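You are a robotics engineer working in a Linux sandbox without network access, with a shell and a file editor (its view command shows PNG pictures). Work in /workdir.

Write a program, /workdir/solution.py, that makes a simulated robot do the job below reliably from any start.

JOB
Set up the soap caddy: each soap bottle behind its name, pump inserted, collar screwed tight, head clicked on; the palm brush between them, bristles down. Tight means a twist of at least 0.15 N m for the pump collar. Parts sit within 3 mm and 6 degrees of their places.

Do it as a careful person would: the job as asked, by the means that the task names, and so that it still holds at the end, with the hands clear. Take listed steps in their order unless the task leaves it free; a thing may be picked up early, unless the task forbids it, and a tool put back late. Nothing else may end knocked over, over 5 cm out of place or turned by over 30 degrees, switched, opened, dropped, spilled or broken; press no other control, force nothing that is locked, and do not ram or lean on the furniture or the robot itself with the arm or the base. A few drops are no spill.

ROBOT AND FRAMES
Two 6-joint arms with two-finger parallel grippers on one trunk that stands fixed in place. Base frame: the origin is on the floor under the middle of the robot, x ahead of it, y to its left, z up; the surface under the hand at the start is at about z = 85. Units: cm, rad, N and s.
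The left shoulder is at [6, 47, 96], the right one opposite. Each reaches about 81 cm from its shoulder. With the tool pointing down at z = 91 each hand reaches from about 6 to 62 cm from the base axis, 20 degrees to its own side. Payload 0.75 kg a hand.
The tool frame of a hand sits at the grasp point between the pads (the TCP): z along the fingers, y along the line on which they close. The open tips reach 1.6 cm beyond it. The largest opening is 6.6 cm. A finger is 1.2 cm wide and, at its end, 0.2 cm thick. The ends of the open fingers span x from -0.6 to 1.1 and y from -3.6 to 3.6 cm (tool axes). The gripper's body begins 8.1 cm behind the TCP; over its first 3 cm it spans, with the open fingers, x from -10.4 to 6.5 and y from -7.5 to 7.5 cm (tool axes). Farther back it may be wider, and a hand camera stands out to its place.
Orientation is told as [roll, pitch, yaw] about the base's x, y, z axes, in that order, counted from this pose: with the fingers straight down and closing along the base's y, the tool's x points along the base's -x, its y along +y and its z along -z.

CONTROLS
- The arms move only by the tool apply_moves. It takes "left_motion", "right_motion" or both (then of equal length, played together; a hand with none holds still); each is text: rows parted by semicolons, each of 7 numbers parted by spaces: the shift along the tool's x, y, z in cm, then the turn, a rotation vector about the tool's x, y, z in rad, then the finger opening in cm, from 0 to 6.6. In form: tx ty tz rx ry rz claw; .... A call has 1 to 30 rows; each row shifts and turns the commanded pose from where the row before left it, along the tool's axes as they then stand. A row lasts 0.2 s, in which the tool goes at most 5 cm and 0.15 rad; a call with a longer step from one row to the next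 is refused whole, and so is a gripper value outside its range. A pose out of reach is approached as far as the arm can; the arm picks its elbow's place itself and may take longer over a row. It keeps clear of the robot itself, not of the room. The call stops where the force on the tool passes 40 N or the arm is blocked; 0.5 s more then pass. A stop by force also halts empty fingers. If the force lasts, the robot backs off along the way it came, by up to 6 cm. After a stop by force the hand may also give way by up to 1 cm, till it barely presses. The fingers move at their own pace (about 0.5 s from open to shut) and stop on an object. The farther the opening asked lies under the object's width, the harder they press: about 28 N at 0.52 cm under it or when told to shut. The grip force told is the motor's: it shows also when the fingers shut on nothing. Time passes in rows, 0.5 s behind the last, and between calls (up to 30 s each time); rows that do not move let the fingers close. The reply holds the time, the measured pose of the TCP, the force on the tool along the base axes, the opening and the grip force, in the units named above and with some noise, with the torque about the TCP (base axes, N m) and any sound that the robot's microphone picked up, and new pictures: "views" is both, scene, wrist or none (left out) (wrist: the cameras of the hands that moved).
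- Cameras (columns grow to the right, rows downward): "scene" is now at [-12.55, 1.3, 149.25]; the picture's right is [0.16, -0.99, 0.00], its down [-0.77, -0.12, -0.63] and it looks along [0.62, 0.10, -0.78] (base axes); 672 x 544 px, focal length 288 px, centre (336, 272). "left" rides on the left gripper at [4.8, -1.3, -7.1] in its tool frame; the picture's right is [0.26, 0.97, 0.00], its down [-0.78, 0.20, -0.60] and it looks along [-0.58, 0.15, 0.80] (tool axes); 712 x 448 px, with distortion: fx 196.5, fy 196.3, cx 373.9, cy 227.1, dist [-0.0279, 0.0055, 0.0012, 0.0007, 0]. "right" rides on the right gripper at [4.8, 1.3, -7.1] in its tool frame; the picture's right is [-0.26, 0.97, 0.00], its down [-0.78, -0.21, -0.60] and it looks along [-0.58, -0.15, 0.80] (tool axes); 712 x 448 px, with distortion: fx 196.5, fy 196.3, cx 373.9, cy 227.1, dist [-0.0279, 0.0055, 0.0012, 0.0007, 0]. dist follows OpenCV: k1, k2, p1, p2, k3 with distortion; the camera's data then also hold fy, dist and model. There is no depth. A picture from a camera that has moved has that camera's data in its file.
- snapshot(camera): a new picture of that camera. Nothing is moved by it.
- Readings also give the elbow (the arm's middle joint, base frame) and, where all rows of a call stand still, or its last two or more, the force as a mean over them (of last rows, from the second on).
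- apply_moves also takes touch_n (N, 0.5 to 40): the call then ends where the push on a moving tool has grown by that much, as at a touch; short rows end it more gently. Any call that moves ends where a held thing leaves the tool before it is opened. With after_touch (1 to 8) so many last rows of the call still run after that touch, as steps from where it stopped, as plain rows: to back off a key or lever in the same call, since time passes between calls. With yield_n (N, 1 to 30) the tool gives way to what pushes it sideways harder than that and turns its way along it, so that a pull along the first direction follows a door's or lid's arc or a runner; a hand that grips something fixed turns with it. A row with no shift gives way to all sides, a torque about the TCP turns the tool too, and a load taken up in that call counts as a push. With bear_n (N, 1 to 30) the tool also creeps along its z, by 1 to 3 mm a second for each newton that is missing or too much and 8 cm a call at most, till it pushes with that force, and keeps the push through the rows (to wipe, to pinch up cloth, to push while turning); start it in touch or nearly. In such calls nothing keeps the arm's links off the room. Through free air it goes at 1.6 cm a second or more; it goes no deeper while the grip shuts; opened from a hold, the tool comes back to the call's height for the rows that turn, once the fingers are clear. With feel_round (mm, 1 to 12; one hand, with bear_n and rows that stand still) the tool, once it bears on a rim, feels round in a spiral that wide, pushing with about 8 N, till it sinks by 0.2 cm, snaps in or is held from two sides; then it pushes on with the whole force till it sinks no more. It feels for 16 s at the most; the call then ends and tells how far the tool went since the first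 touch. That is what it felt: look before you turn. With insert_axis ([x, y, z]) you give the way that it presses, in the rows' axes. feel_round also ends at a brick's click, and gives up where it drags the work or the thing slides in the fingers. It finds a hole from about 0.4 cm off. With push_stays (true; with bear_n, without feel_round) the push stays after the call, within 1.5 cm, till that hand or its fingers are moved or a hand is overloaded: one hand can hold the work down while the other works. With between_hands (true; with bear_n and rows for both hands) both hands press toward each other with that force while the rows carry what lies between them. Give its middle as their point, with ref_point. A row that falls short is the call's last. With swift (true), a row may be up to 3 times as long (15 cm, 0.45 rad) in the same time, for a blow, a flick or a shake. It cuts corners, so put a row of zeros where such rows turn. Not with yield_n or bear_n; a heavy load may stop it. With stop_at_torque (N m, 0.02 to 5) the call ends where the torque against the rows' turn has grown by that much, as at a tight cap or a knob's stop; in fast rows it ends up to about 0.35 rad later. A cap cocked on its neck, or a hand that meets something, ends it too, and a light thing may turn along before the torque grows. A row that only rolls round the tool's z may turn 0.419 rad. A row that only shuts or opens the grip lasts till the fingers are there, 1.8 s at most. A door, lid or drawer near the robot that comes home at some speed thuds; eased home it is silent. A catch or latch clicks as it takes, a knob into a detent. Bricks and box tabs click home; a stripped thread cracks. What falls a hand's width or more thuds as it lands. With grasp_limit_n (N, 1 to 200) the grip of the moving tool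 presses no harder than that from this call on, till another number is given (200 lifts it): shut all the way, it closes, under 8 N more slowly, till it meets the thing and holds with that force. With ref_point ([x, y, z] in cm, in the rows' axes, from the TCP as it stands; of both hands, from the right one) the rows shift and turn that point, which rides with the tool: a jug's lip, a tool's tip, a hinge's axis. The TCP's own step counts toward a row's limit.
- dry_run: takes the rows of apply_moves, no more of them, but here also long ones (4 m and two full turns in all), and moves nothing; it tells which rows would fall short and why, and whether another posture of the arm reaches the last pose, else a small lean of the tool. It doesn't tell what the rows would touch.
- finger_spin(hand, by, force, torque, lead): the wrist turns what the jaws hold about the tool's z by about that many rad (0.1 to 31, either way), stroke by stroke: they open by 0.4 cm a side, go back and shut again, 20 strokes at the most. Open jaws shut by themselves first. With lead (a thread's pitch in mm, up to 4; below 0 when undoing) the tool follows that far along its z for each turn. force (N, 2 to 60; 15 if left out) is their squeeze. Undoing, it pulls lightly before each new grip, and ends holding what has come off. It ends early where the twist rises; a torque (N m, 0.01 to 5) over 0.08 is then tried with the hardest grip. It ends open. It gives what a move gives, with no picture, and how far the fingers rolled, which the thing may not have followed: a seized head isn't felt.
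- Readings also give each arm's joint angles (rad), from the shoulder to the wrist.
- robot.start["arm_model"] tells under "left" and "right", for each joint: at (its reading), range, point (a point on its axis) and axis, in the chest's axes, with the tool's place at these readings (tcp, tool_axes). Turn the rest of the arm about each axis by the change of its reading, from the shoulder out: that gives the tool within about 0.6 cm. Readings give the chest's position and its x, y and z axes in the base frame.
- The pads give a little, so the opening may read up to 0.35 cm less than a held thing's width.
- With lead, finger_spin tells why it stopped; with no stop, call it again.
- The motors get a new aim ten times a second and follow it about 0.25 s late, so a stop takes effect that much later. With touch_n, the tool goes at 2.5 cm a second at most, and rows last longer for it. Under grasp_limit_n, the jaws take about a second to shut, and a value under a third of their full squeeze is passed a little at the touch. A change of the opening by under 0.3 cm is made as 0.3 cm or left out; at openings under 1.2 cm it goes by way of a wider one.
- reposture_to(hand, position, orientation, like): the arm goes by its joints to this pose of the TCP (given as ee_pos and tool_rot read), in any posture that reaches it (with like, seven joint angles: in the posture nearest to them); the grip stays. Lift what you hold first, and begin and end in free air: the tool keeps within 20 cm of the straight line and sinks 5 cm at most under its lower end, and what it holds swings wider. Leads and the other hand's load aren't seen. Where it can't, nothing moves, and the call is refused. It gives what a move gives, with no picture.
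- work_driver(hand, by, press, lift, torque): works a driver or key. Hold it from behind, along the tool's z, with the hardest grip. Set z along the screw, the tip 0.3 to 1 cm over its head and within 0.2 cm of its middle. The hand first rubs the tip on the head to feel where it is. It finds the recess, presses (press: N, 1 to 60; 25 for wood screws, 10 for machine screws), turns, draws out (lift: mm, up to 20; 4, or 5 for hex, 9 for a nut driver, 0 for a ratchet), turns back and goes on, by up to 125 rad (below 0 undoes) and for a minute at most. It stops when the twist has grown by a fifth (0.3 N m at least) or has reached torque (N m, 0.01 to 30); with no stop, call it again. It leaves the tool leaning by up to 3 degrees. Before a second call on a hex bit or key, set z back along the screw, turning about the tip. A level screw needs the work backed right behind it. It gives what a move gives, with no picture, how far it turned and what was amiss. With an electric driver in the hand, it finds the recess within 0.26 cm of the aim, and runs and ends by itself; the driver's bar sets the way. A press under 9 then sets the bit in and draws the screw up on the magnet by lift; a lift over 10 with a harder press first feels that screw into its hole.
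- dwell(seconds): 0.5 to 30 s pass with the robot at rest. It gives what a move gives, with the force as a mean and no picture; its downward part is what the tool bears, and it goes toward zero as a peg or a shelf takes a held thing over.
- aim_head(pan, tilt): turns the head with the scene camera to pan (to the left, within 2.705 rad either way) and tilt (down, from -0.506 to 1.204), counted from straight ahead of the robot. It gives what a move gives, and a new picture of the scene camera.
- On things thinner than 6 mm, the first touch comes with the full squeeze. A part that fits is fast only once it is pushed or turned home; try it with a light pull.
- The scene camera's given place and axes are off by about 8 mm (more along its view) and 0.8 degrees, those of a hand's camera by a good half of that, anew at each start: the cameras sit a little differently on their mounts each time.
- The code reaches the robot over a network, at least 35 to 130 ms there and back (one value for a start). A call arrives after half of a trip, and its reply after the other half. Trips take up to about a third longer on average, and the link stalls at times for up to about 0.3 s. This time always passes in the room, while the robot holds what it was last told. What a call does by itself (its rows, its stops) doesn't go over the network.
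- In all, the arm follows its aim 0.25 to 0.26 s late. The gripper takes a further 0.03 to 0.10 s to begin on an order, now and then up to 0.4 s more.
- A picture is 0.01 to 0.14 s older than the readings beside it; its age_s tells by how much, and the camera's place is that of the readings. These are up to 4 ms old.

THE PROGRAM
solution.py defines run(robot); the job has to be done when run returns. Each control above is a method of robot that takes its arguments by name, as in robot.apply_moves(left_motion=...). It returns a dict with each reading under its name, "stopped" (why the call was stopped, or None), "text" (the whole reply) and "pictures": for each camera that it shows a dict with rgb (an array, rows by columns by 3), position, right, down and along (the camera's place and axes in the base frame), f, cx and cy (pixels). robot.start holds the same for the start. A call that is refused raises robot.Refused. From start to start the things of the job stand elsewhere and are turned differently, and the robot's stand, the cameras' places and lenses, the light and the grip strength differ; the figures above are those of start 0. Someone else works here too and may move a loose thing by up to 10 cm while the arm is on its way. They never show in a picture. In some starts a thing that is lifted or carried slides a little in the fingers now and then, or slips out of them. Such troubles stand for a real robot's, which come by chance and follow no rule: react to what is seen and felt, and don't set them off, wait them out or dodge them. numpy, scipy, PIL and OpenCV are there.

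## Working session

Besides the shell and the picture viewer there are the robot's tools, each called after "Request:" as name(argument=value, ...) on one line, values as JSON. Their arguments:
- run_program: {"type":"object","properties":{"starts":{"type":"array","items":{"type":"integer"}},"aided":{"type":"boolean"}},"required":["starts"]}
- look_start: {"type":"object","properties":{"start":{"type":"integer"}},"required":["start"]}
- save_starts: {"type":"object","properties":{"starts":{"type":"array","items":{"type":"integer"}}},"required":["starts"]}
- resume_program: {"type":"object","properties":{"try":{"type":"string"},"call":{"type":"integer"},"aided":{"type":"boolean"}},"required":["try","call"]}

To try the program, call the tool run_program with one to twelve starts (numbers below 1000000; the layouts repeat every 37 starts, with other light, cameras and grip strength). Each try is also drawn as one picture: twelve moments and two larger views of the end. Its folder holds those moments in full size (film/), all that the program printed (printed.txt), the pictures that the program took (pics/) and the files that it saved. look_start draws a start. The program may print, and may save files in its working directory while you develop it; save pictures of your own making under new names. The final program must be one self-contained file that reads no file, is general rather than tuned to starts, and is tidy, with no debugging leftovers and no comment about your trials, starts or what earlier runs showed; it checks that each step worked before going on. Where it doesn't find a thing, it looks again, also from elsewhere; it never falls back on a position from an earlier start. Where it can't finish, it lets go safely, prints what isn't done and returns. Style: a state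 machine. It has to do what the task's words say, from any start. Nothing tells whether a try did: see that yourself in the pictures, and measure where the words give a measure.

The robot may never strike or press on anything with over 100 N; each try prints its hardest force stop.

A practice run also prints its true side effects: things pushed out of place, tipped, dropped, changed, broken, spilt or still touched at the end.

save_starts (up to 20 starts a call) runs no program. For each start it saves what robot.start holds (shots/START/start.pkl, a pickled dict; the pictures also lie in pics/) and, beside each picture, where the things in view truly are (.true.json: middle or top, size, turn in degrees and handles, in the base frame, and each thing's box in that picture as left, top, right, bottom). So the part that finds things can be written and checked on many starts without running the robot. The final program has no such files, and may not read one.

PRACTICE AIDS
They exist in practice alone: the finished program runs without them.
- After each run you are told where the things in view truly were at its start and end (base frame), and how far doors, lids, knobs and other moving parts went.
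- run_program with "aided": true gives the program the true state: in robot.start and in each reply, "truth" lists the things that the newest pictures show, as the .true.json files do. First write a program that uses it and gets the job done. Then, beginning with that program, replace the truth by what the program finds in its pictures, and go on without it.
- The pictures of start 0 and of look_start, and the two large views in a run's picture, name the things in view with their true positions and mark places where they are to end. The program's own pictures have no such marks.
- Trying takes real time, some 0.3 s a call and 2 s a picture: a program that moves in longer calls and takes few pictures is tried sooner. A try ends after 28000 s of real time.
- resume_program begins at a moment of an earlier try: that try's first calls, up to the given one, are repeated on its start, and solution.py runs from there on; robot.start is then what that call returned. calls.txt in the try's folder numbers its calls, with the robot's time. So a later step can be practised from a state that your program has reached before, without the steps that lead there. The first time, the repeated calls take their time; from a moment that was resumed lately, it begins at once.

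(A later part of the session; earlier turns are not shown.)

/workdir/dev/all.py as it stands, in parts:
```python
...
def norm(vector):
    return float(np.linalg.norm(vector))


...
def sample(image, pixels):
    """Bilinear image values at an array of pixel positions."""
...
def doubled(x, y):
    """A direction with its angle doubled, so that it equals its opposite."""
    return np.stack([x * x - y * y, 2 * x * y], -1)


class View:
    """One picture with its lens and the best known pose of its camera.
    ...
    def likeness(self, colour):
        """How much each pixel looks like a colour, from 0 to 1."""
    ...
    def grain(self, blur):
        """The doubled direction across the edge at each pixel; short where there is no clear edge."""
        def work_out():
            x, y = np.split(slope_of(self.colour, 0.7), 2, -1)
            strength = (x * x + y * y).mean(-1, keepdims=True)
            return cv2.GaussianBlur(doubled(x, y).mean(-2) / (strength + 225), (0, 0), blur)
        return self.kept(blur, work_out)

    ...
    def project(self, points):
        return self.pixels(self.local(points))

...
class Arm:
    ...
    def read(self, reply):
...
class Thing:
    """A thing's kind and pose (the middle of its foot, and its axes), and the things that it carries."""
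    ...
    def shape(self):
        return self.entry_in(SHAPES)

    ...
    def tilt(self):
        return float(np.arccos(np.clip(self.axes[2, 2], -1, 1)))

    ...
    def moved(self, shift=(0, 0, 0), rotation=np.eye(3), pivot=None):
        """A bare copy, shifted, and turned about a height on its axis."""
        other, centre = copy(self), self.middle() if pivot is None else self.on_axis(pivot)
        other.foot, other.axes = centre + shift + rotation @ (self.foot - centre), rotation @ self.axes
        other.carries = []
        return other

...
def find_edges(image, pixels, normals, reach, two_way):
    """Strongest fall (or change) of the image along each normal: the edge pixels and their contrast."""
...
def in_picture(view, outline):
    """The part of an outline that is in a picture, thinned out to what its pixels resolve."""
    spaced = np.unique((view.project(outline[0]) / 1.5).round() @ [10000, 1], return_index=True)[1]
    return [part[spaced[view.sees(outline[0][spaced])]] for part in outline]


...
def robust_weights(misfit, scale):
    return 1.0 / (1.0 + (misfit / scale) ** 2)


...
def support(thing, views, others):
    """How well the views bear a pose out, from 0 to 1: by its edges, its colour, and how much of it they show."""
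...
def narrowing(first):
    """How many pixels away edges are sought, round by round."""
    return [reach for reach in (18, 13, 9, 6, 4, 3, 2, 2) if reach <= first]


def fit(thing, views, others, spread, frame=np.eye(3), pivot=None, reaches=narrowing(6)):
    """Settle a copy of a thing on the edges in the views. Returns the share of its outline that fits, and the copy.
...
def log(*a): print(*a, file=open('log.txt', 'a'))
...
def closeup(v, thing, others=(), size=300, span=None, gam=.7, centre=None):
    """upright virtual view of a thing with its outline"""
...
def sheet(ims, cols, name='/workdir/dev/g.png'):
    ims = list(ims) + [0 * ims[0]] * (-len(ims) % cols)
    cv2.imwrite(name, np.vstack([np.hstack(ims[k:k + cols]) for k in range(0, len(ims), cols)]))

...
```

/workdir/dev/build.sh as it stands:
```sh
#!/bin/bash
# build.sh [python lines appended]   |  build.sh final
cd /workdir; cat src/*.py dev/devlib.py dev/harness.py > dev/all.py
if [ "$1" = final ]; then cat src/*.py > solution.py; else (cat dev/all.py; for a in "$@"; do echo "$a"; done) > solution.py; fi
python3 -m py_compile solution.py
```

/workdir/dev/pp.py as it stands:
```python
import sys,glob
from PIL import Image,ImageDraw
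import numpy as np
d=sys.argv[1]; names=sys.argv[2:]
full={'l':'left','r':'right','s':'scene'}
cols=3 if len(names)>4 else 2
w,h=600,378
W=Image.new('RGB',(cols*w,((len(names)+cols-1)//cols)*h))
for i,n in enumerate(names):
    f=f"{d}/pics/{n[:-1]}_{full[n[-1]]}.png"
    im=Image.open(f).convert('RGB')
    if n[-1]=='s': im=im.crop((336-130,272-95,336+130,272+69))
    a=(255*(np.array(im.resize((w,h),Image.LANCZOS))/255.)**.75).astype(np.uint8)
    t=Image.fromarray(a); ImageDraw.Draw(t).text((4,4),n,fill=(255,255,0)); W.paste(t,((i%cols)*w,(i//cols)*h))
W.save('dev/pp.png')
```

View /workdir/dev/pp.png

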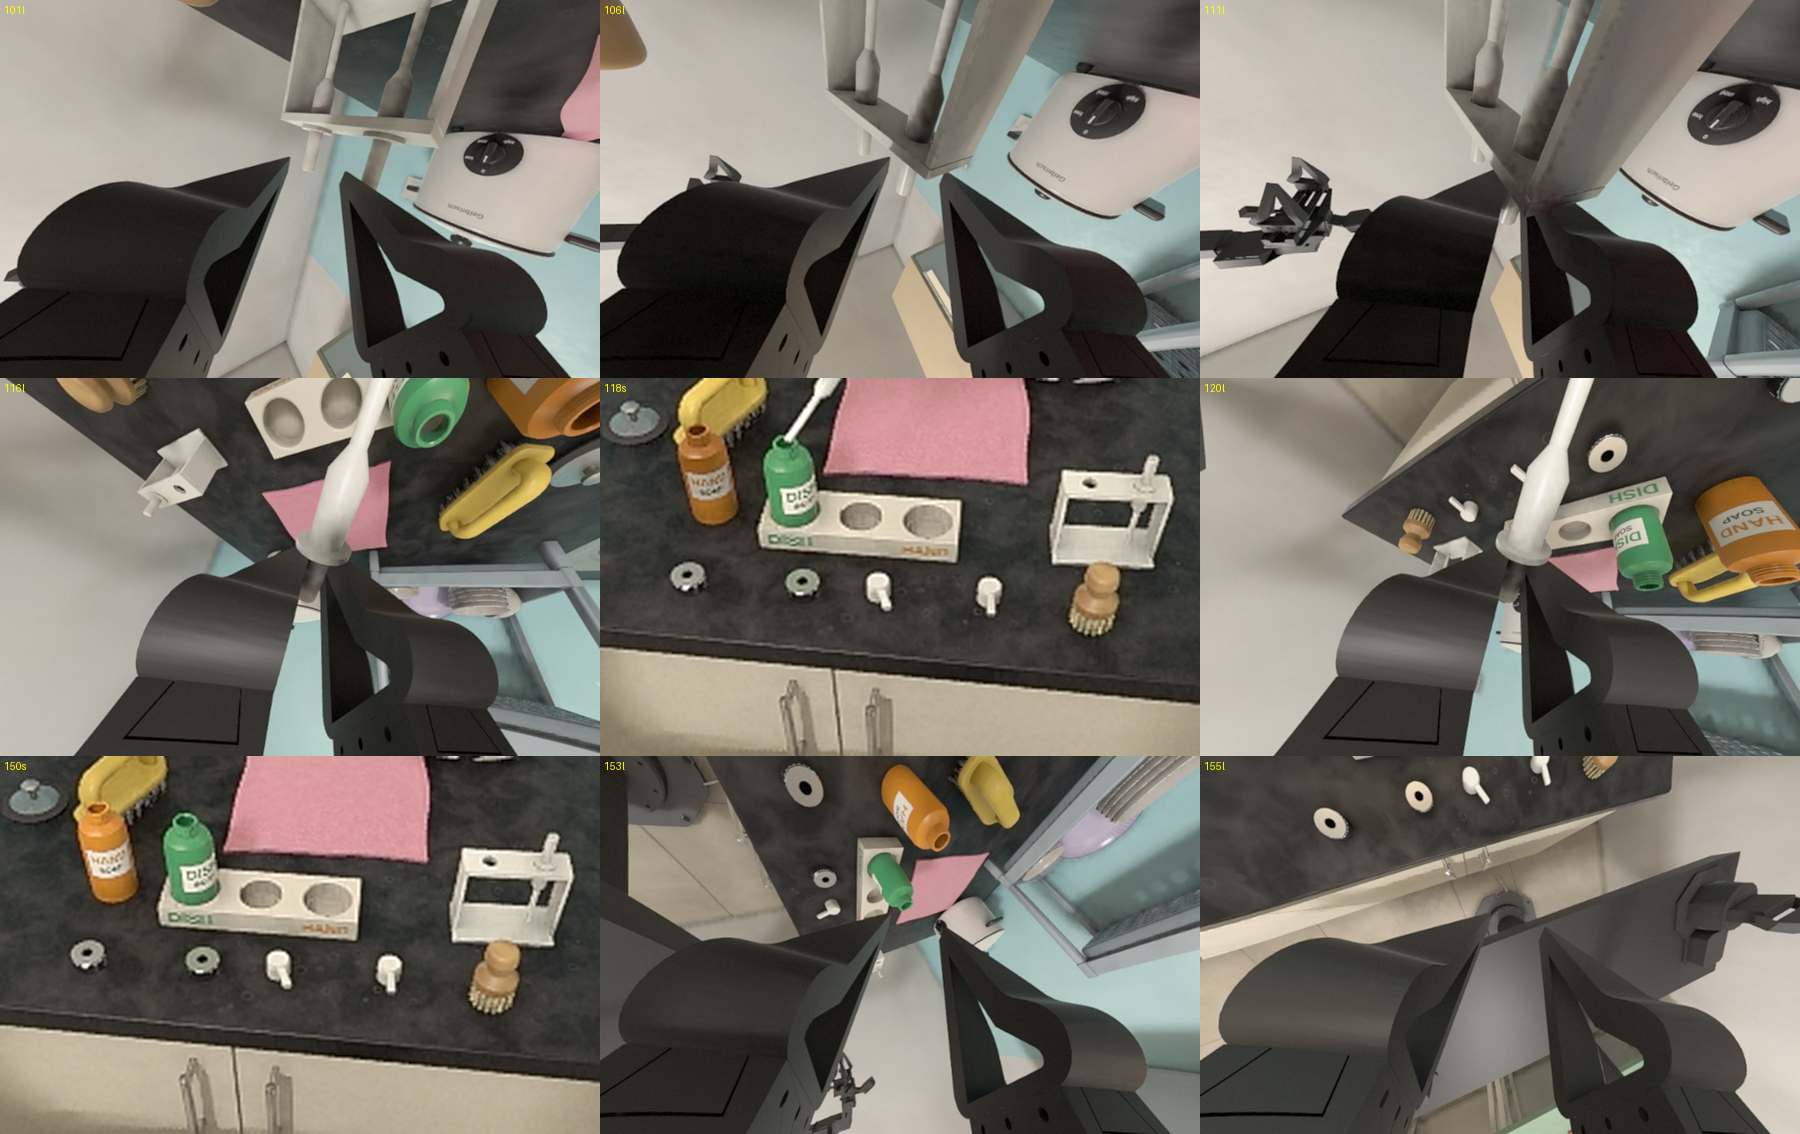

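```bash
cd /workdir && python3 dev/pp.py runs/051_start1054 330s 372r 376s 380l 383l 389s 396l 489s 499s
```

```text
(no output)
```

View /workdir/dev/pp.png

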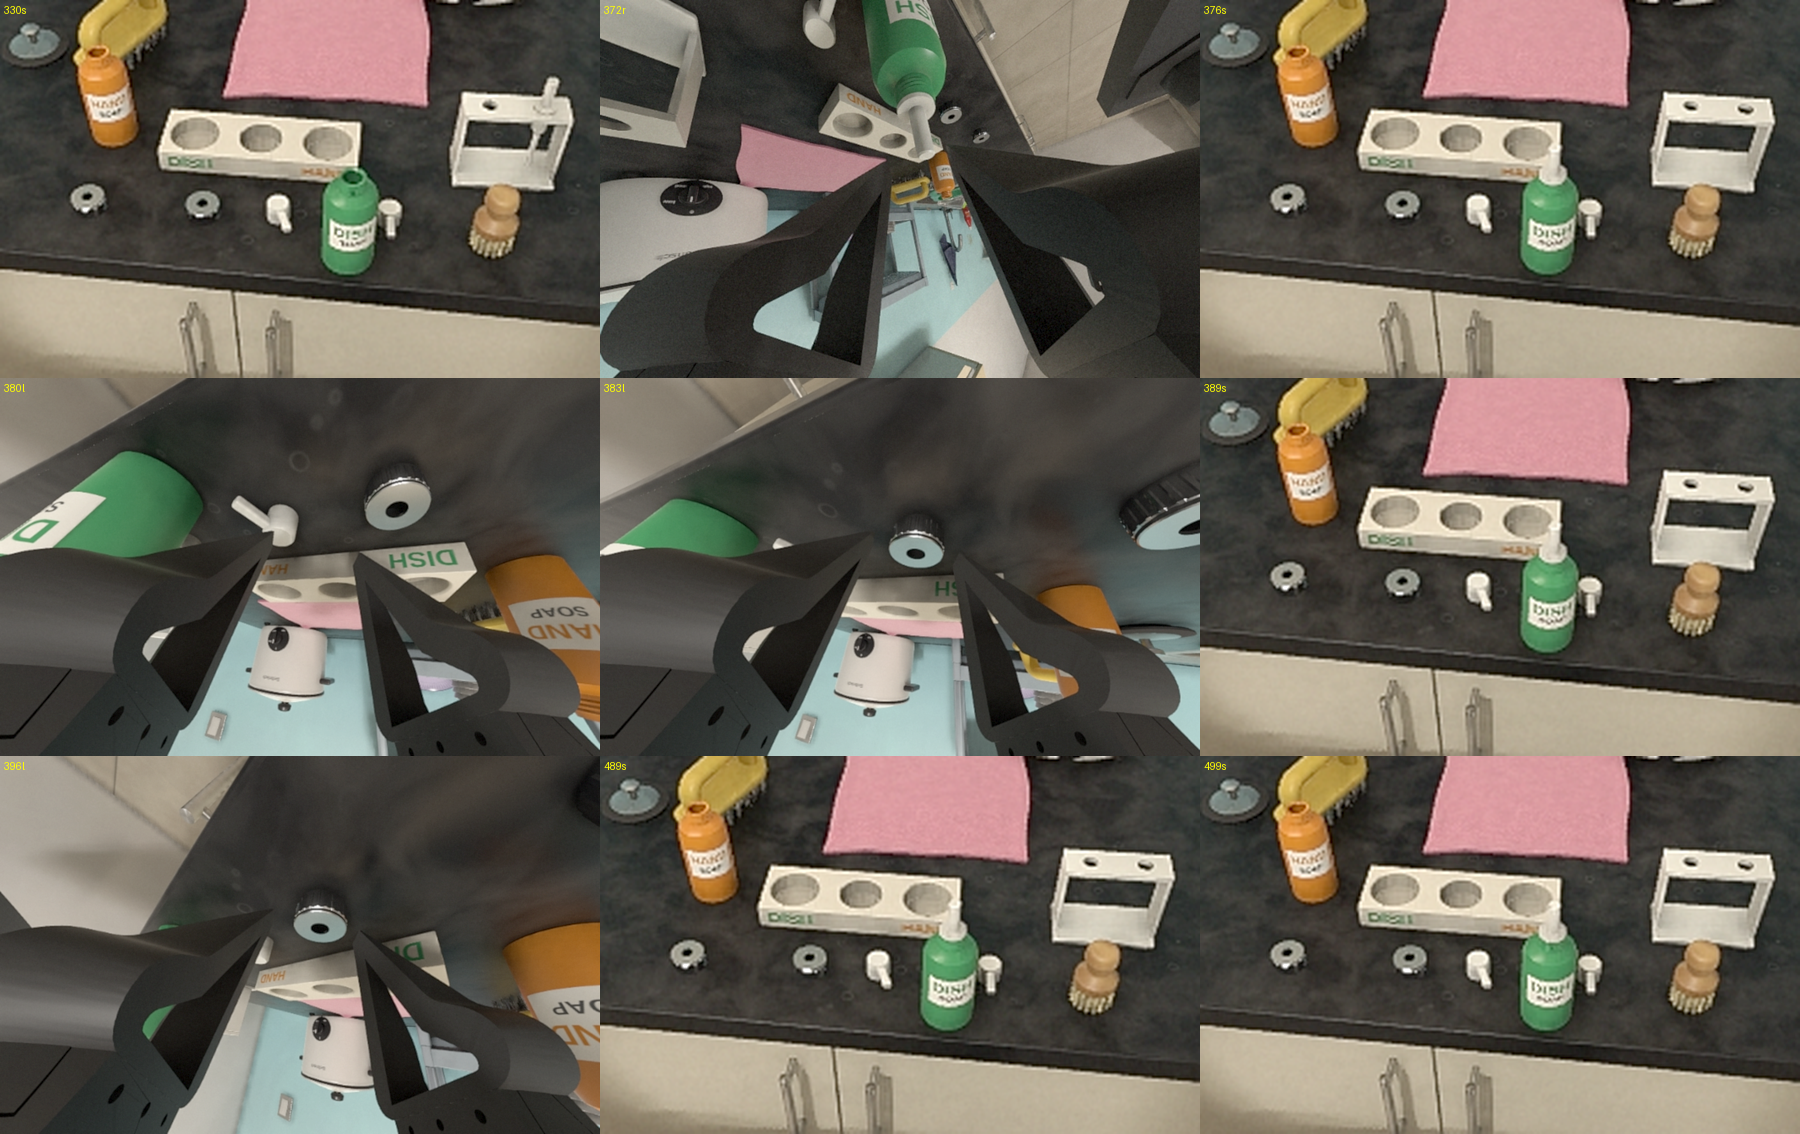

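```bash
cd /workdir && cat src/e_plan.py
```

```text
# ---------------------------------------------------------------- planning

HAND_BOXES = np.array([[(-0.5, 0, -8.5), (3.5, 7.5, 1.2)], [(4.75, 0, -8.2), (1.75, 2.5, 1.3)],
                       [(-6.7, 0, -11.6), (3.7, 2.2, 1.9)], [(0, 0, -15), (3, 3, 5.3)]])
NEAR_LIMIT, FAR_LIMIT = 32.0, 69.0
BACK_OFF = 8.0
# How far up, and how far back toward the shoulder, a route may begin or end.
DETOURS = ((5, 0), (10, 0), (6, 7), (16, 0), (13, 10), (22, 14))
SPINS = np.radians(np.arange(-180, 180, 10))
LEANS = (0.0, 0.25, 0.45, 0.65, 0.85, 1.05, 1.25, 1.45, 1.65)
FALLEN_LEANS = [way * lean for lean in np.arange(0.25, 2.7, 0.2) for way in (1, -1)]


class Grip(NamedTuple):
    """Where and how the fingers take a part."""
    height: float   # of the gripped point on the part's axis
    pad: tuple      # where that point lies in the tool's axes
    width: float    # the opening read while the part is held
    opening: float  # the opening with which the fingers come and go
    lean: float     # the best angle between the tool and the part's axis; None to pinch the part's end faces

    def hold(self, lean):
        axes = leaning(0, lean) if self.lean else about(0, np.sign(lean) * np.pi / 2)
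        return Hold(self, self.height * UP - axes @ self.pad, axes)

    def leans(self, fallen):
        """The leans that are worth trying, each with its cost."""
        if not self.lean:
            return [(0.0, 1), (0.0, -1)]
        return [(1.5 * abs(abs(lean) - self.lean), lean) for lean in (FALLEN_LEANS if fallen else LEANS)]


class Hold(NamedTuple):
    """The pose of the TCP, and the direction of the held thing's top, in the axes of that thing or of its spot."""
    grip: Grip
    point: np.ndarray
    axes: np.ndarray
    top: np.ndarray = UP

    def spun(self, angles):
        return Hold(self.grip, *(about_z(angles) @ part for part in self[1:]))

    def tipped(self, angle):
        """The axes of the held thing when it is tipped about the line on which the fingers close."""
        return turn(-angle * np.sign(self.axes[2, 0]) * self.axes[:, 1])

    def laid(self, axes, shape):
        """The hold as seen from a spot on which the thing rests with these axes."""
        origin = np.r_[axes[:2, 2] * shape.height / 2, (shape.skin @ axes[2]).min()]
        return Hold(self.grip, axes @ self.point - origin, axes @ self.axes, axes[:, 2])

    def tool_on(self, thing):
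        return thing.at(self.point), thing.axes @ self.axes

    def thing_at(self, point, axes):
        return point - axes @ self.axes.T @ self.point, axes @ self.axes.T


BOTTLE_GRIP = Grip(7.2, (0.35, 0, 0.2), 5.0, OPEN, 0.55)
COLLAR_GRIP = Grip(1.25, (0.3, 0, 0.8), 3.3, 5.0, 0.35)
FALLEN_BOTTLE_GRIPS = [Grip(height, (0.35, 0, 0.4), 5.0, OPEN, 1.05) for height in (7.0, 4.5, 2.0)] + [
    Grip(10.8, (0.3, 0, 0.6), 2.5, 4.2, 1.05)]
# The first grip of a part is the one with which it can be seated.
GRIPS = {
    "dish bottle": [BOTTLE_GRIP],
    "hand bottle": [BOTTLE_GRIP],
    "insert": [Grip(10.9, (0.3, 0, 0.7), 0.8, 3.2, 0.5)],
    "collar": [COLLAR_GRIP],
    "head": [Grip(1.4, (0.3, 0, 0.7), 2.3, 4.2, 0.35)],
    "brush": [Grip(6.1, (0.3, 0, 0.5), 3.1, 5.0, 0.8)],
    "fallen dish bottle": FALLEN_BOTTLE_GRIPS,
    "fallen hand bottle": FALLEN_BOTTLE_GRIPS,
    "fallen insert": [Grip(10.6, (0.3, 0, 0.9), 0.9, 2.6, 0.85), Grip(7.0, (0.3, 0, 0.9), 1.3, 2.8, 1.55),
                      Grip(3.5, (0.3, 0, 1.2), 0.6, 2.2, 1.55)],
    "fallen collar": [Grip(0.9, (0.3, 0, 0.9), 3.3, 4.8, 0.85), Grip(0.9, (0.3, 0, 1.2), 1.7, 3.2, None)],
    # A fallen head is turned over between the tip of its spout and its back.
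    "fallen head": [Grip(1.55, (0.3, 1.2, 0.9), 4.6, 6.2, 0.85), Grip(1.55, (0.3, -1.2, 0.9), 4.6, 6.2, 0.85),
                    Grip(1.1, (0.3, 0, 0.9), 2.1, 3.6, None)],
    "fallen brush": [Grip(6.1, (0.3, 0, 0.6), 3.1, 4.8, 1.05), Grip(2.8, (0.3, 0, 0.5), 4.3, 6.0, 1.25)],
}
# How far a part sinks once it has begun to enter its seat.
DEPTH = {"dish bottle": 2.2, "hand bottle": 2.2, "insert": 8.5, "collar": 4.2, "head": 1.3, "brush": 2.2}


class Approach(NamedTuple):
    """A way to a thing: the arm, its hold before the spin about the thing's axis, and the way back."""
    cost: float
    arm: Arm
    hold: Hold
    spin: float
    away: np.ndarray

    def spun_hold(self):
        return self.hold.spun(self.spin)

    def tool_on(self, thing, back=0.0):
        point, axes = self.spun_hold().tool_on(thing)
        return point + back * self.away, axes


def finger_points(opening):
    sections = [section for near, far, count in zip(FINGER, FINGER[1:], (4, 2, 1, 1, 2))
                for section in np.linspace(near, far, count, endpoint=False)]
    corners = np.array([finger_corners(section, opening, side) for section in sections for side in (-1, 1)])
    return np.concatenate([corners, (corners[:, :2] + corners[:, 2:]) / 2], 1).reshape(-1, 3)


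def arm_cloud(arm, joints, opening, load=NOTHING):
    """Points on the hand, its load and the forearm, and the room that each of them needs."""
    fingers, body = finger_points(opening), np.vstack([box_points(middle, half, 3.0) for middle, half in HAND_BOXES])
    point, axes, pivots, _ = arm.true_chain(joints)
    hand = point[..., None, :] + np.vstack([fingers, body, load]) @ inverse(axes)
    forearm = np.linspace(pivots[..., 3, :], pivots[..., 2, :], 8, axis=-2)
    needs = np.repeat([0.15, 0.7, 0.3, 4.5], [len(fingers), len(body), len(load), 8])
    return np.concatenate([hand, forearm], -2), needs


def clearance(arm, joints, opening, obstacles, load=NOTHING, partner=None):
    """Spare room, up to 2 cm, between an arm and the counter, the obstacles and the other arm."""
    cloud, needs = arm_cloud(arm, joints, opening, load)
    distances = np.minimum(cloud[..., 2] - COUNTER + 0.6 * (needs < 0.2), needs + 2)
    for thing in obstacles:
        distances = np.minimum(distances, thing.distance(cloud, needs + 2))
    other, other_needs = partner or arm_cloud(arm.partner, arm.partner.joints, arm.partner.gap)
    near = ((cloud > other.min(0) - 12) & (cloud < other.max(0) + 12)).all(-1)
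    gaps, nearest = cKDTree(other).query(cloud[near])
    distances[near] = np.minimum(distances[near], gaps - 1.8 * other_needs[nearest] - 0.2)
    return (distances - needs).min(-1)


def crowding(room):
    return np.where(room > 0, 3 * ramp(room, 1.2, 0) ** 2, np.inf)


def path_strain(arm, paths):
    """The worst strain along each path; infinite where the wrist would have to flip."""
    smooth = (np.abs(np.diff(paths, axis=-2)).max((-1, -2)) < 0.9) & (np.ptp(np.sign(paths[..., 4]), axis=-1) == 0)
    return np.where(smooth, arm.strain(paths).max(-1), np.inf)


def in_view(arm, joints, points):
    """Which of the points the hand's camera would see past the fingers and their load."""
    position, axes = arm.camera_pose(joints)
    local = (points - position[..., None, :]) @ axes
    return (sample(arm.lens.free, arm.lens.pixels(local)) > 0.99) & (local[..., 2] > 3)


def plan_approach(arm, thing, hold, obstacles, rise, picking):
    """The best way for a hand to come to a thing, or leave it, while the thing can rise straight up."""
    (points, axes), grip = hold.spun(SPINS).tool_on(thing), hold.grip
    best = Approach(np.inf, arm, hold, 0.0, UP)
    for aways in (-axes[..., 2], np.tile(UP, (len(SPINS), 1))):
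        shifts = np.stack([back * BACK_OFF * aways + up * rise * UP
                           for back, up in ((1, 0), (0.4, 0), (0, 0), (0, 0.5), (0, 1))], 1)
        paths = arm.solve(points[:, None] + shifts, np.repeat(axes[:, None], 5, 1))
        costs = path_strain(arm, paths) + 0.6 * np.abs(paths[:, 2, 3]) + 0.3 * (paths[:, 2, 5] / np.pi) ** 2
        # What is laid down is easier to take again with its top toward the robot.
        costs += 5 * ramp(hold.spun(SPINS).top[:, 0], 0.0, 0.8)
        if picking:
            position, camera = arm.camera_pose(paths[:, :2])
            sight = np.einsum("nki,nkij->nkj", thing.on_axis(grip.height) - position, camera)
            costs += 3 * ramp((sight[..., 1] / sight[..., 2]).min(1), -0.7, -1.0)
            shut = finger_points(grip.width + 1.2) @ inverse(axes) + points[:, None]
            costs += 3 * ramp(thing.distance(shut, 1.0).min(1), 0.2, -0.2)
        if picking and thing.kind == "head" and grip.lean:
            spout = axes[..., 1] @ thing.axes[:, 0]
            costs += crowding(30 * (-spout * np.sign(grip.pad[1]) - 0.96) if grip.pad[1] else 2 * (0.7 - np.abs(spout)))
        hopeful = np.flatnonzero(costs < min(best.cost, 50))
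        if len(hopeful):
            room = clearance(arm, paths[hopeful], grip.opening, obstacles).min(1)
            if picking:
                room = np.minimum(room, 3 * clearance(arm, paths[hopeful, :3], grip.opening, thing.family()).min(1))
            costs = costs[hopeful] + crowding(room)
            if costs.min() < best.cost:
                k = hopeful[np.argmin(costs)]
                best = Approach(float(costs.min()), arm, hold, SPINS[k], aways[k])
    return best


def plan_picks(arms, part, grips, obstacles, rise):
    """For each hand and hold, the hold's cost and a function that works out the best approach to the part."""
    holds = [(cost, grip.hold(lean)) for grip in grips for cost, lean in grip.leans(part.fallen)]
    return [(cost, cache(partial(plan_approach, arm, part, hold, obstacles, rise, True)))
            for cost, hold in sorted(holds, key=first_item) for arm in arms]


def plan_transfer(picks, goal, obstacles, rise, lay=lambda hold: hold):
    """The best of the picks that also lets the same hand put the part at the goal, laid there in a given way."""
    best = Approach(np.inf, None, None, 0.0, UP)
    for cost, pick in picks:
        if cost < best.cost:
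            cost += pick().cost
        if cost < best.cost:
            cost += plan_approach(pick().arm, goal, lay(pick().spun_hold()), obstacles, rise, False).cost
        if cost < best.cost:
            best = pick()._replace(cost=cost)
    return best


def plan_route(arm, goal, obstacles, load=NOTHING):
    """A joint path to the goal, by way of raised postures where the straight one is crowded."""
    def detours(joints):
        point, axes = arm.pose(joints)
        inward = unit((arm.shoulder - point) * [1, 1, 0])
        shifts = np.array([up * UP + back * inward for up, back in DETOURS])
        if len(load):
            shifts[:, 0] = np.maximum(shifts[:, 0], min(0, NEAR_LIMIT - point[0]))
        postures = arm.postures(point + shifts, np.tile(axes, (len(shifts), 1, 1)), joints)
        return [joints] + [posture for posture in postures if np.isfinite(arm.strain(posture))]

    routes = [np.array([arm.joints, *stops, goal]) for stops in product(detours(arm.joints), detours(goal))]
    routes.sort(key=lambda route: np.linalg.norm(np.diff(arm.pose(route)[0], axis=0), axis=1).sum())
    best, best_room = None, -np.inf
    for route in routes:
        path = np.vstack([arm.sweep(a, b) for a, b in zip(route, route[1:]) if np.any(a != b)] or [goal])
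        steps = np.vstack([arm.joints, path])
        steps = np.insert(steps, range(1, len(steps)), (steps[1:] + steps[:-1]) / 2, axis=0)
        points, room = arm.pose(steps)[0], clearance(arm, steps, arm.span(), obstacles, load)
        room = np.minimum(room, max(FAR_LIMIT, points[0, 0], points[-1, 0]) + 2 - points[:, 0])
        needed = np.min([room[end] + 0.25 * np.linalg.norm(points - points[end], axis=1) for end in (0, -1)], 0)
        spare = np.maximum(room - np.minimum(needed, 1.9), 0.5 * room - 1.2).min()
        if spare > best_room:
            best, best_room = path, spare
        if spare > -0.2:
            break
    if best_room < -1.2 or clearance(arm, goal, arm.span(), obstacles, load) < -0.6:
        arm.mishaps.append(goal)
        raise Setback("there is no clear route")
    return best


def plan_views_near(arm, point, axes, tilts, marks, obstacles, load):
    """Two postures near a pose, tilted by one of the tilts, from which the camera best fixes the place of the marks."""
    ahead = unit(cross(axes[:, 1], UP))
    frame = np.array([ahead, cross(UP, ahead), UP])
    tilts = np.add(tilts, max(0.0, np.arctan2(axes[:, 2] @ ahead, -axes[2, 2]) - 1.2))
    grid = np.array(list(product((3, 0, -4, -8, -13), (-7, -3.5, 0, 3.5, 7), (0, 3, 7, 11), tilts)))
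    tilted = Rotation.from_rotvec(grid[:, 3:] * frame[1]).as_matrix() @ axes
    postures = arm.postures(point + grid[:, :3] @ frame, tilted)
    shares = in_view(arm, postures, marks).mean(-1)
    usable = (arm.strain(postures) < 4) & (shares > 0.3)
    if len(load):
        usable &= arm.pose(postures)[0][:, 0] > min(NEAR_LIMIT, point[0] - 1)
    usable[usable] = clearance(arm, postures[usable], arm.span(), obstacles, load) > 0.8
    if not usable.any():
        raise Setback("the seat cannot be seen from nearby")
    postures, shares, offsets = postures[usable], shares[usable], np.linalg.norm(grid[usable] * [1, 1, 1, 15], axis=1)
    sights = marks.mean(0) - arm.camera_pose(postures)[0]
    knowledge = across(sights) * (shares ** 2 / np.maximum((sights ** 2).sum(1), 100))[:, None, None]
    doubt = np.linalg.inv(knowledge[:, None] + knowledge + np.diag([1e-5, 1e-5, 4e-4]))
    burdens = 0.025 * offsets + 0.06 * arm.strain(postures)
    costs = np.sqrt(doubt[..., 0, 0] + doubt[..., 1, 1]) * (1 + burdens[:, None] + burdens)
    pair = sorted(set(np.unravel_index(np.argmin(costs), costs.shape)), key=lambda k: -offsets[k])
    return postures[pair]


def lookouts(arm, marks, obstacles, floor, seed=0):
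    """Random postures above a floor from which the camera sees most of the marks, and how much of them."""
    random, count = np.random.default_rng(seed), 6000
    points = marks.mean(0) * [1, 1, 0] + random.uniform([-24, -18, floor], [16, 18, floor + 9], (count, 3))
    axes = leaning(arm.heading_to(points) + random.uniform(-0.8, 0.8, count), random.uniform(0, 1.1, count),
                   random.choice([0, 1, 2], count) * random.uniform(-1.6, 1.6, count))
    postures = arm.postures(points, axes)
    postures = postures[(arm.strain(postures) < 1.0) & (points[:, 0] > 20) & (np.abs(postures[:, 3]) < 1.3)]
    shares = in_view(arm, postures, marks).mean(-1)
    ample = np.flatnonzero(shares > 0.8 * shares.max(initial=0))[:400]
    postures, shares = postures[ample], shares[ample]
    cloud, needs = arm_cloud(arm, postures, OPEN)
    safe = (cloud[..., 2] - needs > floor - 3).all(1) & (cloud[..., 0] < FAR_LIMIT + 2).all(1) & (shares > 0)
    safe &= clearance(arm, postures, OPEN, obstacles) > 1.9
    return postures[safe], shares[safe]


def spread_out(arm, postures, spot, count):
    """Of the postures, the one that looks most steeply at a spot, and others that see it from far apart."""
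    sights = unit(arm.camera_pose(postures)[0] - spot)
    chosen = [np.argmax(sights[:, 2])]
    while len(chosen) < count:
        chosen.append(np.argmin((sights @ sights[chosen].T).max(1) + (sights[:, 2] < 0.7)))
    return postures[np.unique(chosen)]


def lookout_behind(arm, marks, outward, obstacles):
    """A posture from which the camera sees marks on a face that is turned away from the robot, or None."""
    random, count = np.random.default_rng(0), 4000
    sights = np.outer(random.uniform(5, 15, count), outward) + random.uniform([0, -9, 14], [0, 9, 22], (count, 3))
    cameras = marks.mean(0) + sights
    axes = leaning(arm.heading_to(cameras) + random.uniform(-0.7, 0.7, count), random.uniform(0, 1.1, count),
                   random.uniform(-3.0, 3.0, count))
    postures = arm.postures(cameras - axes @ arm.mount()[0], axes)
    merit = in_view(arm, postures, marks).mean(-1) * (unit(sights) @ outward) * (arm.strain(postures) < 2)
    for k in np.argsort(-merit)[:300]:
        cloud, needs = arm_cloud(arm, postures[k], OPEN)
        low, far = (cloud[:, 2] - needs).min() < COUNTER + 11, cloud[:, 0].max() > FAR_LIMIT + 1
        if merit[k] > 0.15 and not low and not far and clearance(arm, postures[k], OPEN, obstacles) > 1.9:
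            return postures[k]
    return None


class Twist(NamedTuple):
    """How one hand holds a bottle while the other turns its collar, from a first spin to a last."""
    cost: float
    brace: Approach
    turner: Approach
    last_spin: float


def plan_strokes(arm, collar, obstacles, partner):
    """The best approach for turning a collar clockwise beside the other hand, and the spin at which a stroke ends."""
    room_at = partial(clearance, arm, opening=COLLAR_GRIP.opening, obstacles=obstacles, partner=partner)
    best = Approach(np.inf, arm, None, 0.0, UP), 0.0
    spins = arm.heading_to(collar.foot) + np.radians(np.arange(100, -101, -5))
    for lean in (0.0, 0.3, 0.55, 0.8, 1.0, 1.2):
        hold = COLLAR_GRIP.hold(lean)
        points, axes = hold.spun(spins).tool_on(collar)
        postures = arm.postures(points, axes)
        costs = arm.strain(postures) + np.where(np.abs(postures[:, 3]) < 1.45, 0, np.inf)
        hopeful = costs < 3.5
        costs[hopeful], costs[~hopeful] = costs[hopeful] + crowding(room_at(postures[hopeful])), np.inf
        jumps = np.abs(np.diff(postures, axis=0)).max(1) > 0.3
        for first in np.flatnonzero(np.isfinite(costs)):
            spans = range(first + 6, min(first + 33, len(spins)))
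            cost, last = min(((costs[first:k + 1].max() + 45 / (k - first) + 0.5 * lean, k)
                              for k in spans if not jumps[first:k].any()), default=(np.inf, 0))
            if cost < best[0].cost:
                away = -axes[first, :, 2]
                stops = points[first] + np.outer([0, 3, 6], away)
                path = arm.solve(stops, np.tile(axes[first], (3, 1, 1)), postures[first])
                if np.isfinite(path_strain(arm, path)) and room_at(path).min() > 0:
                    best = Approach(cost, arm, hold, spins[first], away), spins[last]
    return best


def plan_twist(arms, bottle, collar, obstacles):
    """The best way for one hand to hold a bottle from the side while the other screws its collar on."""
    best, upright = Twist(np.inf, None, None, 0.0), Thing(bottle.kind, bottle.foot)
    bare = [thing for thing in obstacles if thing.kind != "collar" or thing not in bottle.family()]
    for arm, lean in product(arms, (1.1, 1.25, 1.4)):
        hold, options = BOTTLE_GRIP.hold(lean), []
        spins = arm.heading_to(bottle.foot) + np.radians(np.arange(-70, 71, 14))
        for spin, point, axes in zip(spins, *hold.spun(spins).tool_on(upright)):
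            path = arm.solve(point - np.outer([7, 3.5, 0], axes[:, 2]), np.tile(axes, (3, 1, 1)))
            cost = 0.6 * float(path_strain(arm, path))
            if cost < best.cost:
                cost += float(crowding(clearance(arm, path, OPEN, [t for t in obstacles if t is not bottle]).min()))
                options.append((Approach(cost, arm, hold, spin, -axes[:, 2]), path[-1]))
        for brace, posture in sorted(options, key=lambda option: option[0].cost)[:4]:
            if brace.cost + 1.4 < best.cost:
                partner = arm_cloud(arm, posture, BOTTLE_GRIP.width)
                turner, last_spin = plan_strokes(arm.partner, collar, bare, partner)
                if brace.cost + turner.cost < best.cost:
                    best = Twist(brace.cost + turner.cost, brace, turner, last_spin)
    return best
```

```bash
cd /workdir && sed -n '/^class View/,$p' src/a_geometry.py; cat runs/051_start1050/pics/582_right.json; echo; grep -n snapshot runs/051_start1054/calls.txt | head -16 | awk '{printf "%s:%s ", $1, $2}'; echo; ls runs/051_start1054/pics/*_scene.png | xargs -n1 basename | sort -n | head -18 | tr '\n' ' '
```

```text
class View:
    """One picture with its lens and the best known pose of its camera.

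    Its brightness is evened out by how bright white is in it and in the camera's earlier pictures."""

    def __init__(self, picture, whites=()):
        self.rgb = picture["rgb"]
        self.white = np.percentile(self.rgb[::3, ::3, 1], 97)
        self.gain = np.float32(min(220 / np.median([*whites, self.white]), 1.6))
        self.position = np.array(picture["position"], float)
        axes = np.array([picture["right"], picture["down"], picture["along"]], float).T
        self.axes = Rotation.from_matrix(axes).as_matrix()
        self.focal = np.array([picture["f"], picture.get("fy", picture["f"])], float)
        self.centre = np.array([picture["cx"], picture["cy"]], float) - 0.5
        self.distortion = np.array(picture.get("dist", np.zeros(5)), float)
        self.colour = cv2.GaussianBlur(self.rgb * self.gain, (0, 0), 0.7)
        self.free = np.zeros(self.rgb.shape[:2], np.float32)
        self.free[4:-4, 4:-4] = 1.0
        self.arm = self.joints = None
        self.channels = {}

    def tint(self, colour):
        """The picture mixed into the one channel in which a colour stands out."""
        return self.kept(colour.mix, lambda: self.colour @ np.float32(colour.mix))

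    def likeness(self, colour):
        """How much each pixel looks like a colour, from 0 to 1."""
        def work_out():
            red, green, blue = np.moveaxis(np.log(self.colour + 4), -1, 0)
            like = ramp(self.colour.max(-1), *colour.bright)
            for ratio, (least, most) in ((red - green, colour.red), (blue - green, colour.blue)):
                like *= ramp(np.maximum(least - ratio, ratio - most), 0.1, 0.0)
            return like
        return self.kept(colour, work_out)

    def grain(self, blur):
        """The doubled direction across the edge at each pixel; short where there is no clear edge."""
        def work_out():
            x, y = np.split(slope_of(self.colour, 0.7), 2, -1)
            strength = (x * x + y * y).mean(-1, keepdims=True)
            return cv2.GaussianBlur(doubled(x, y).mean(-2) / (strength + 225), (0, 0), blur)
        return self.kept(blur, work_out)

    def kept(self, key, work_out):
        if key not in self.channels:
            self.channels[key] = work_out()
        return self.channels[key]

    def local(self, points):
        return (np.asarray(points, float) - self.position) @ self.axes

    def pixels(self, local):
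        depth = np.maximum(local[..., 2], 0.3)
        x, y = np.clip(local[..., 0] / depth, -3, 3), np.clip(local[..., 1] / depth, -3, 3)
        k1, k2, p1, p2, k3 = self.distortion
        r2 = x * x + y * y
        gain = 1 + r2 * (k1 + r2 * (k2 + r2 * k3))
        u = x * gain + 2 * p1 * x * y + p2 * (r2 + 2 * x * x)
        v = y * gain + p1 * (r2 + 2 * y * y) + 2 * p2 * x * y
        return np.stack([u, v], -1) * self.focal + self.centre

    def project(self, points):
        return self.pixels(self.local(points))

    def sees(self, points):
        return (sample(self.free, self.project(points)) > 0.99) & (self.local(points)[..., 2] > 1)

    def cover(self, points, margin):
        """Mask of the pixels that the points' hull covers, with a margin in pixels."""
        local, mask = self.local(points), np.zeros(self.free.shape, np.uint8)
        if (local[:, 2] > 0.3).any():
            hull = cv2.convexHull(np.int32(self.pixels(local[local[:, 2] > 0.3]).round()))
            cv2.polylines(cv2.fillConvexPoly(mask, hull, 1), [hull], True, 1, 2 * margin + 1)
        return mask > 0

    def outline(self, points, tangents, outward):
        """Pixels of points on an outline, and its outward normals in the picture."""
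        pixels = self.project(points)
        along = self.project(points + 0.02 * tangents) - pixels
        normals = unit(np.c_[along[:, 1], -along[:, 0]])
        side = ((self.project(points + 0.02 * outward) - pixels) * normals).sum(1)
        return pixels, normals * np.where(side < 0, -1.0, 1.0)[:, None]
{"position": [47.43, -6.35, 96.53], "right": [0.1846, 0.967, 0.1753], "down": [0.0644, -0.1898, 0.9797], "along": [0.9807, -0.1696, -0.0972], "f": 196.5, "cx": 373.9, "cy": 227.1, "fy": 196.3, "dist": [-0.0279, 0.0055, 0.0012, 0.0007, 0], "model": "radial", "age_s": 0.049}
44:44:110.6 45:45:117.5 77:77:160.2 95:95:201.3 124:124:240.4 261:261:1037.8 286:286:1074.7 331:331:1136.3 344:344:1155.4 356:356:1173.7 368:368:1191.6 385:385:1216.3 398:398:1237.8 415:415:1266.3 432:432:1290.3 444:444:1310.6 
000_scene.png 004_scene.png 058_scene.png 059_scene.png 096_scene.png 118_scene.png 150_scene.png 305_scene.png 330_scene.png 376_scene.png 389_scene.png 401_scene.png 413_scene.png 430_scene.png 443_scene.png 460_scene.png 477_scene.png 489_scene.png 
```

```bash
cd /workdir && sed -n 331,345p runs/051_start1054/calls.txt | tr '\n' ';'; echo; cat > dev/a1.py <<'EOF'
import json,sys
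exec(open('/workdir/dev/all.py').read())
def load(run,n):
    full={'l':'left','r':'right','s':'scene'}
    f=f"/workdir/runs/{run}/pics/{n[:-1]}_{full[n[-1]]}"
    p=json.load(open(f+'.json')); p['rgb']=cv2.imread(f+'.png')[...,::-1].copy(); return View(p)
def terms(thing, views, others):
    edges, colours, shown = [], [], []
    for view in views:
        outline = in_picture(view, thing.outline(view, others, 0.15))
        pixels, normals = view.outline(*outline)
        misses = np.linalg.norm(find_edges(view.colour, pixels, normals, 3, True)[0] - pixels, axis=1)
        edges.append((sample(view.grain(0.3), pixels) * doubled(*normals.T)).sum(1) * robust_weights(misses, 1.5))
        px=view.project(outline[0] - 0.3 * outline[2])
        colours.append(sample(view.likeness(thing.shape.colour), px))
        c=np.log(sample(view.colour,px)+4)
        print('  r/g',np.percentile(c[:,0]-c[:,1],[10,50,90]),'b/g',np.percentile(c[:,2]-c[:,1],[10,50,90]),'max',np.percentile(np.exp(c.max(1)),[10,50,90]),'gain',view.gain)
    return [round(float(np.concatenate(v).mean()),2) for v in (edges,colours)]
if __name__=='__main__':
    run='051_start1050'; ims=[]
    for n in ['582r','588r','591r','594r','627l','629l']:
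        v=load(run,n); best=(0,None)
        b=Thing('hand bottle',[57.45,-6.9,85.8])
        for dx,dy,dz in product((-2,0,2),(-2,0,2),(-1,0,1)):
            best=max(best,fit(b.moved([dx,dy,dz]),[v],(),(2,2,2,.1,.1,0),reaches=narrowing(18)),key=first_item)
        s,p=best
        print(n,round(s,2),p.foot,np.degrees(p.tilt()).round(1),'support',round(support(p,[v],()),2),terms(p,[v],()))
        ims.append(closeup(v,p))
    sheet(ims,6)
EOF
bash dev/build.sh >/dev/null; cp dev/final_v2.py solution.py; python3 dev/a1.py
```

```text
331 1136.3 s snapshot;332 1141.2 s apply_moves;333 1141.9 s apply_moves;334 1143.8 s apply_moves;335 1144.5 s apply_moves;336 1145.5 s apply_moves;337 1146.9 s apply_moves;338 1147.6 s apply_moves;339 1149.2 s apply_moves;340 1150.1 s apply_moves;341 1151.1 s apply_moves;342 1152.1 s apply_moves;343 1155.3 s apply_moves;344 1155.4 s snapshot;345 1160.4 s apply_moves;
  r/g [0.019 0.44  0.514] b/g [-0.932 -0.556 -0.032] max [ 91.388 145.534 178.088] gain 0.8943089
582r 0.43 [61.197 -7.904 83.816] 2.0 support 0.29 [0.29, 0.43]
  r/g [0.009 0.423 0.502] b/g [-0.798 -0.468 -0.003] max [ 70.055 128.347 182.18 ] gain 0.94827586
588r 0.63 [57.386 -5.64  85.665] 11.2 support 0.28 [0.39, 0.29]
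  r/g [-0.061  0.373  0.486] b/g [-0.773 -0.467 -0.011] max [ 41.867 136.661 171.407] gain 0.8627451
591r 0.57 [61.419 -9.769 82.949] 18.4 support 0.17 [0.28, 0.24]
  r/g [0.03  0.43  0.506] b/g [-0.886 -0.639 -0.081] max [151.371 218.836 247.371] gain 1.0280374
594r 0.69 [59.162 -6.989 86.051] 14.1 support 0.42 [0.42, 0.49]
  r/g [-0.05   0.263  0.434] b/g [-0.507 -0.093  0.096] max [ 43.567 143.506 201.155] gain 1.0476191
627l 0.31 [61.136 -3.113 86.566] 4.4 support 0.04 [0.22, 0.07]
  r/g [-0.015  0.428  0.511] b/g [-0.775 -0.539 -0.019] max [138.913 163.132 241.924] gain 1.1702127
629l 0.72 [57.805 -8.25  86.89 ] 7.5 support 0.37 [0.44, 0.34]
```

View /workdir/dev/g.png

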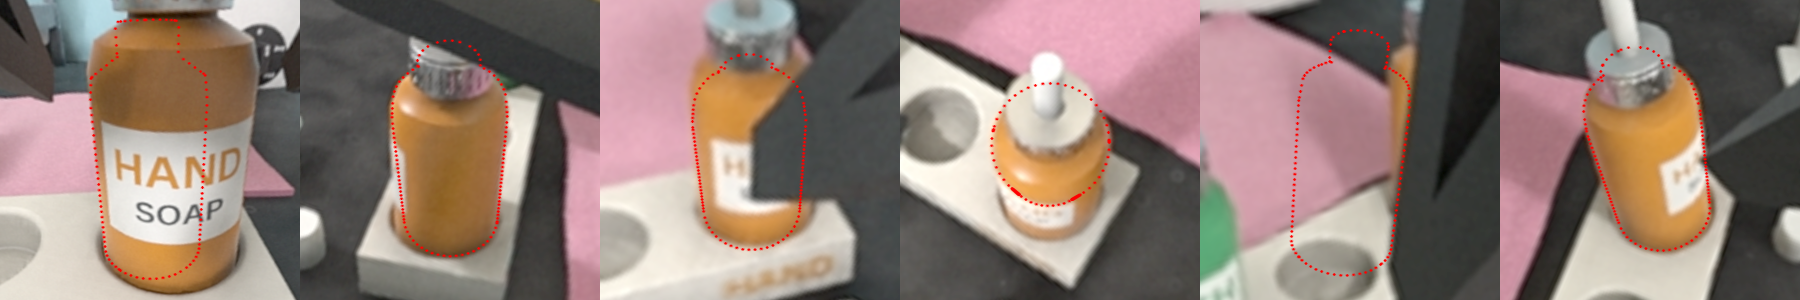

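```bash
cd /workdir && cat src/a_geometry.py > solution.py && cat >> solution.py <<'EOF'

def run(robot):
    np.set_printoptions(precision=2, suppress=True)
    def show(r):
        rot = Rotation.from_euler('xyz', r['left_tool_rot']).as_matrix() @ np.diag([-1, 1, -1])
        F, T = np.array(r['left_wrist_force']), np.array(r['left_ft_torque'])
        print(r['left_ee_pos'], r['left_tool_rot'], 'F', F, 'T', T, (r.get('stopped') or '')[:40])
        return rot
    rot = show(robot.start)
    print(rot)
    def go(d, n):
        for _ in range(n):
            s = np.array(d) @ rot
            r = robot.apply_moves(left_motion=f"{s[0]:.3f} {s[1]:.3f} {s[2]:.3f} 0 0 0 5;0 0 0 0 0 0 5")
            show(r)
            if r['stopped'] or abs(r['left_wrist_force'][2]) > 25: break
    go([0, 0, 0.4], 4)
    go([0, 0, -0.3], 12)
    robot.snapshot(camera='left')
EOF
```

```text
(no output)
```

Request:
resume_program(try="051_start1054", call=341)

```text
start 1054: the program ran to its end; ended at 1160 s after 10 calls; force stops 0; side effects: sc pump0 on the floor; picture: runs/052_start1054/film.png
truly, at the start (base frame, cm): soap caddy middle [53.1, 12.8, 86.5], turned -89.0 degrees; dish soap bottle middle [49.8, 39.9, 90.8], turned -17.0 degrees; pump insert middle [53.5, -11.3, 91.9], turned -101.0 degrees; hand soap bottle middle [55.1, 30.6, 90.8], turned -65.0 degrees; pump insert middle [52.5, -16.8, 91.9], turned -101.0 degrees; palm brush middle [43.3, -12.7, 88.7], turned -95.0 degrees; pump collar middle [43.5, 17.7, 85.9], turned -92.0 degrees; pump head middle [43.0, 9.2, 86.1], turned -66.0 degrees; pump collar middle [43.0, 30.1, 85.9], turned -57.0 degrees; pump head middle [43.7, -2.1, 86.1], turned -85.0 degrees; pump stand middle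 [53.0, -14.0, 89.7], turned -101.0 degrees
truly, at the end (base frame, cm): soap caddy middle [53.1, 12.8, 86.5], turned -89.0 degrees; dish soap bottle middle [39.7, 2.1, 90.8], turned -78.0 degrees; hand soap bottle middle [55.1, 30.6, 90.8], turned -65.0 degrees; pump insert middle [39.8, 2.1, 94.1], turned -68.0 degrees; palm brush middle [43.3, -12.7, 88.7], turned -95.0 degrees; pump collar middle [43.5, 17.7, 85.9], turned -92.0 degrees; pump head middle [43.0, 9.2, 86.1], turned -66.0 degrees; pump collar middle [43.0, 30.1, 85.9], turned -57.0 degrees; pump head middle [43.7, -2.1, 86.1], turned -85.0 degrees; scrubbing brush middle [70.7, 33.1, 89.2], turned -20.0 degrees; pump stand middle [53.8, -14.3, 89.7], turned -89.0 degrees; dish cloth middle [76.2, 6.8, 85.3], its own corners [[62.5, 19.0, 85.5], [63.8, -5.9, 85.3], [88.8, -4.9, 85.5], [87.7, 20.0, 85.4]], 100% lying open; sink stopper middle [69.0, 45.0, 86.9], turned -90.0 degrees
truly, parts that move: rice cooker heat dial turns from 210 (shut) to 0 (open) degrees: 210 at the start, 210 to 210 on the way, 210 at the end
[44.29, 18.67, 86.45] [-0.096, -0.37, -0.302] F [-16.9  14.7  29.1] T [-0.34  0.74 -0.57] 
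[[-0.89  0.33  0.32]
 [ 0.28  0.94 -0.2 ]
 [-0.36 -0.09 -0.93]]
[44.28, 18.69, 86.45] [-0.096, -0.372, -0.302] F [-13.9  10.6  23.9] T [-0.39  0.54 -0.48] 
[44.28, 18.71, 86.45] [-0.096, -0.37, -0.3] F [-9.7  8.6 16.3] T [-0.3   0.33 -0.37] 
[44.25, 18.74, 86.43] [-0.096, -0.368, -0.298] F [-3.9  2.7  9.6] T [-0.19  0.14 -0.16] 
[44.23, 18.76, 86.43] [-0.096, -0.365, -0.295] F [-0.9  0.1  3.2] T [-0.13 -0.08  0.02] 
[44.23, 18.75, 86.43] [-0.096, -0.365, -0.295] F [-2.6  1.1  7.2] T [-0.08  0.14 -0.08] 
[44.24, 18.73, 86.43] [-0.096, -0.365, -0.295] F [-6.6  4.7 13.1] T [-0.2   0.31 -0.19] 
[44.24, 18.72, 86.42] [-0.096, -0.365, -0.295] F [-9.2  7.9 18.3] T [-0.19  0.46 -0.33] 
[44.25, 18.71, 86.41] [-0.098, -0.368, -0.296] F [-11.7  10.6  23.4] T [-0.33  0.59 -0.42] 
[44.26, 18.71, 86.41] [-0.098, -0.37, -0.296] F [-14.3  12.3  26.2] T [-0.38  0.65 -0.51]
```

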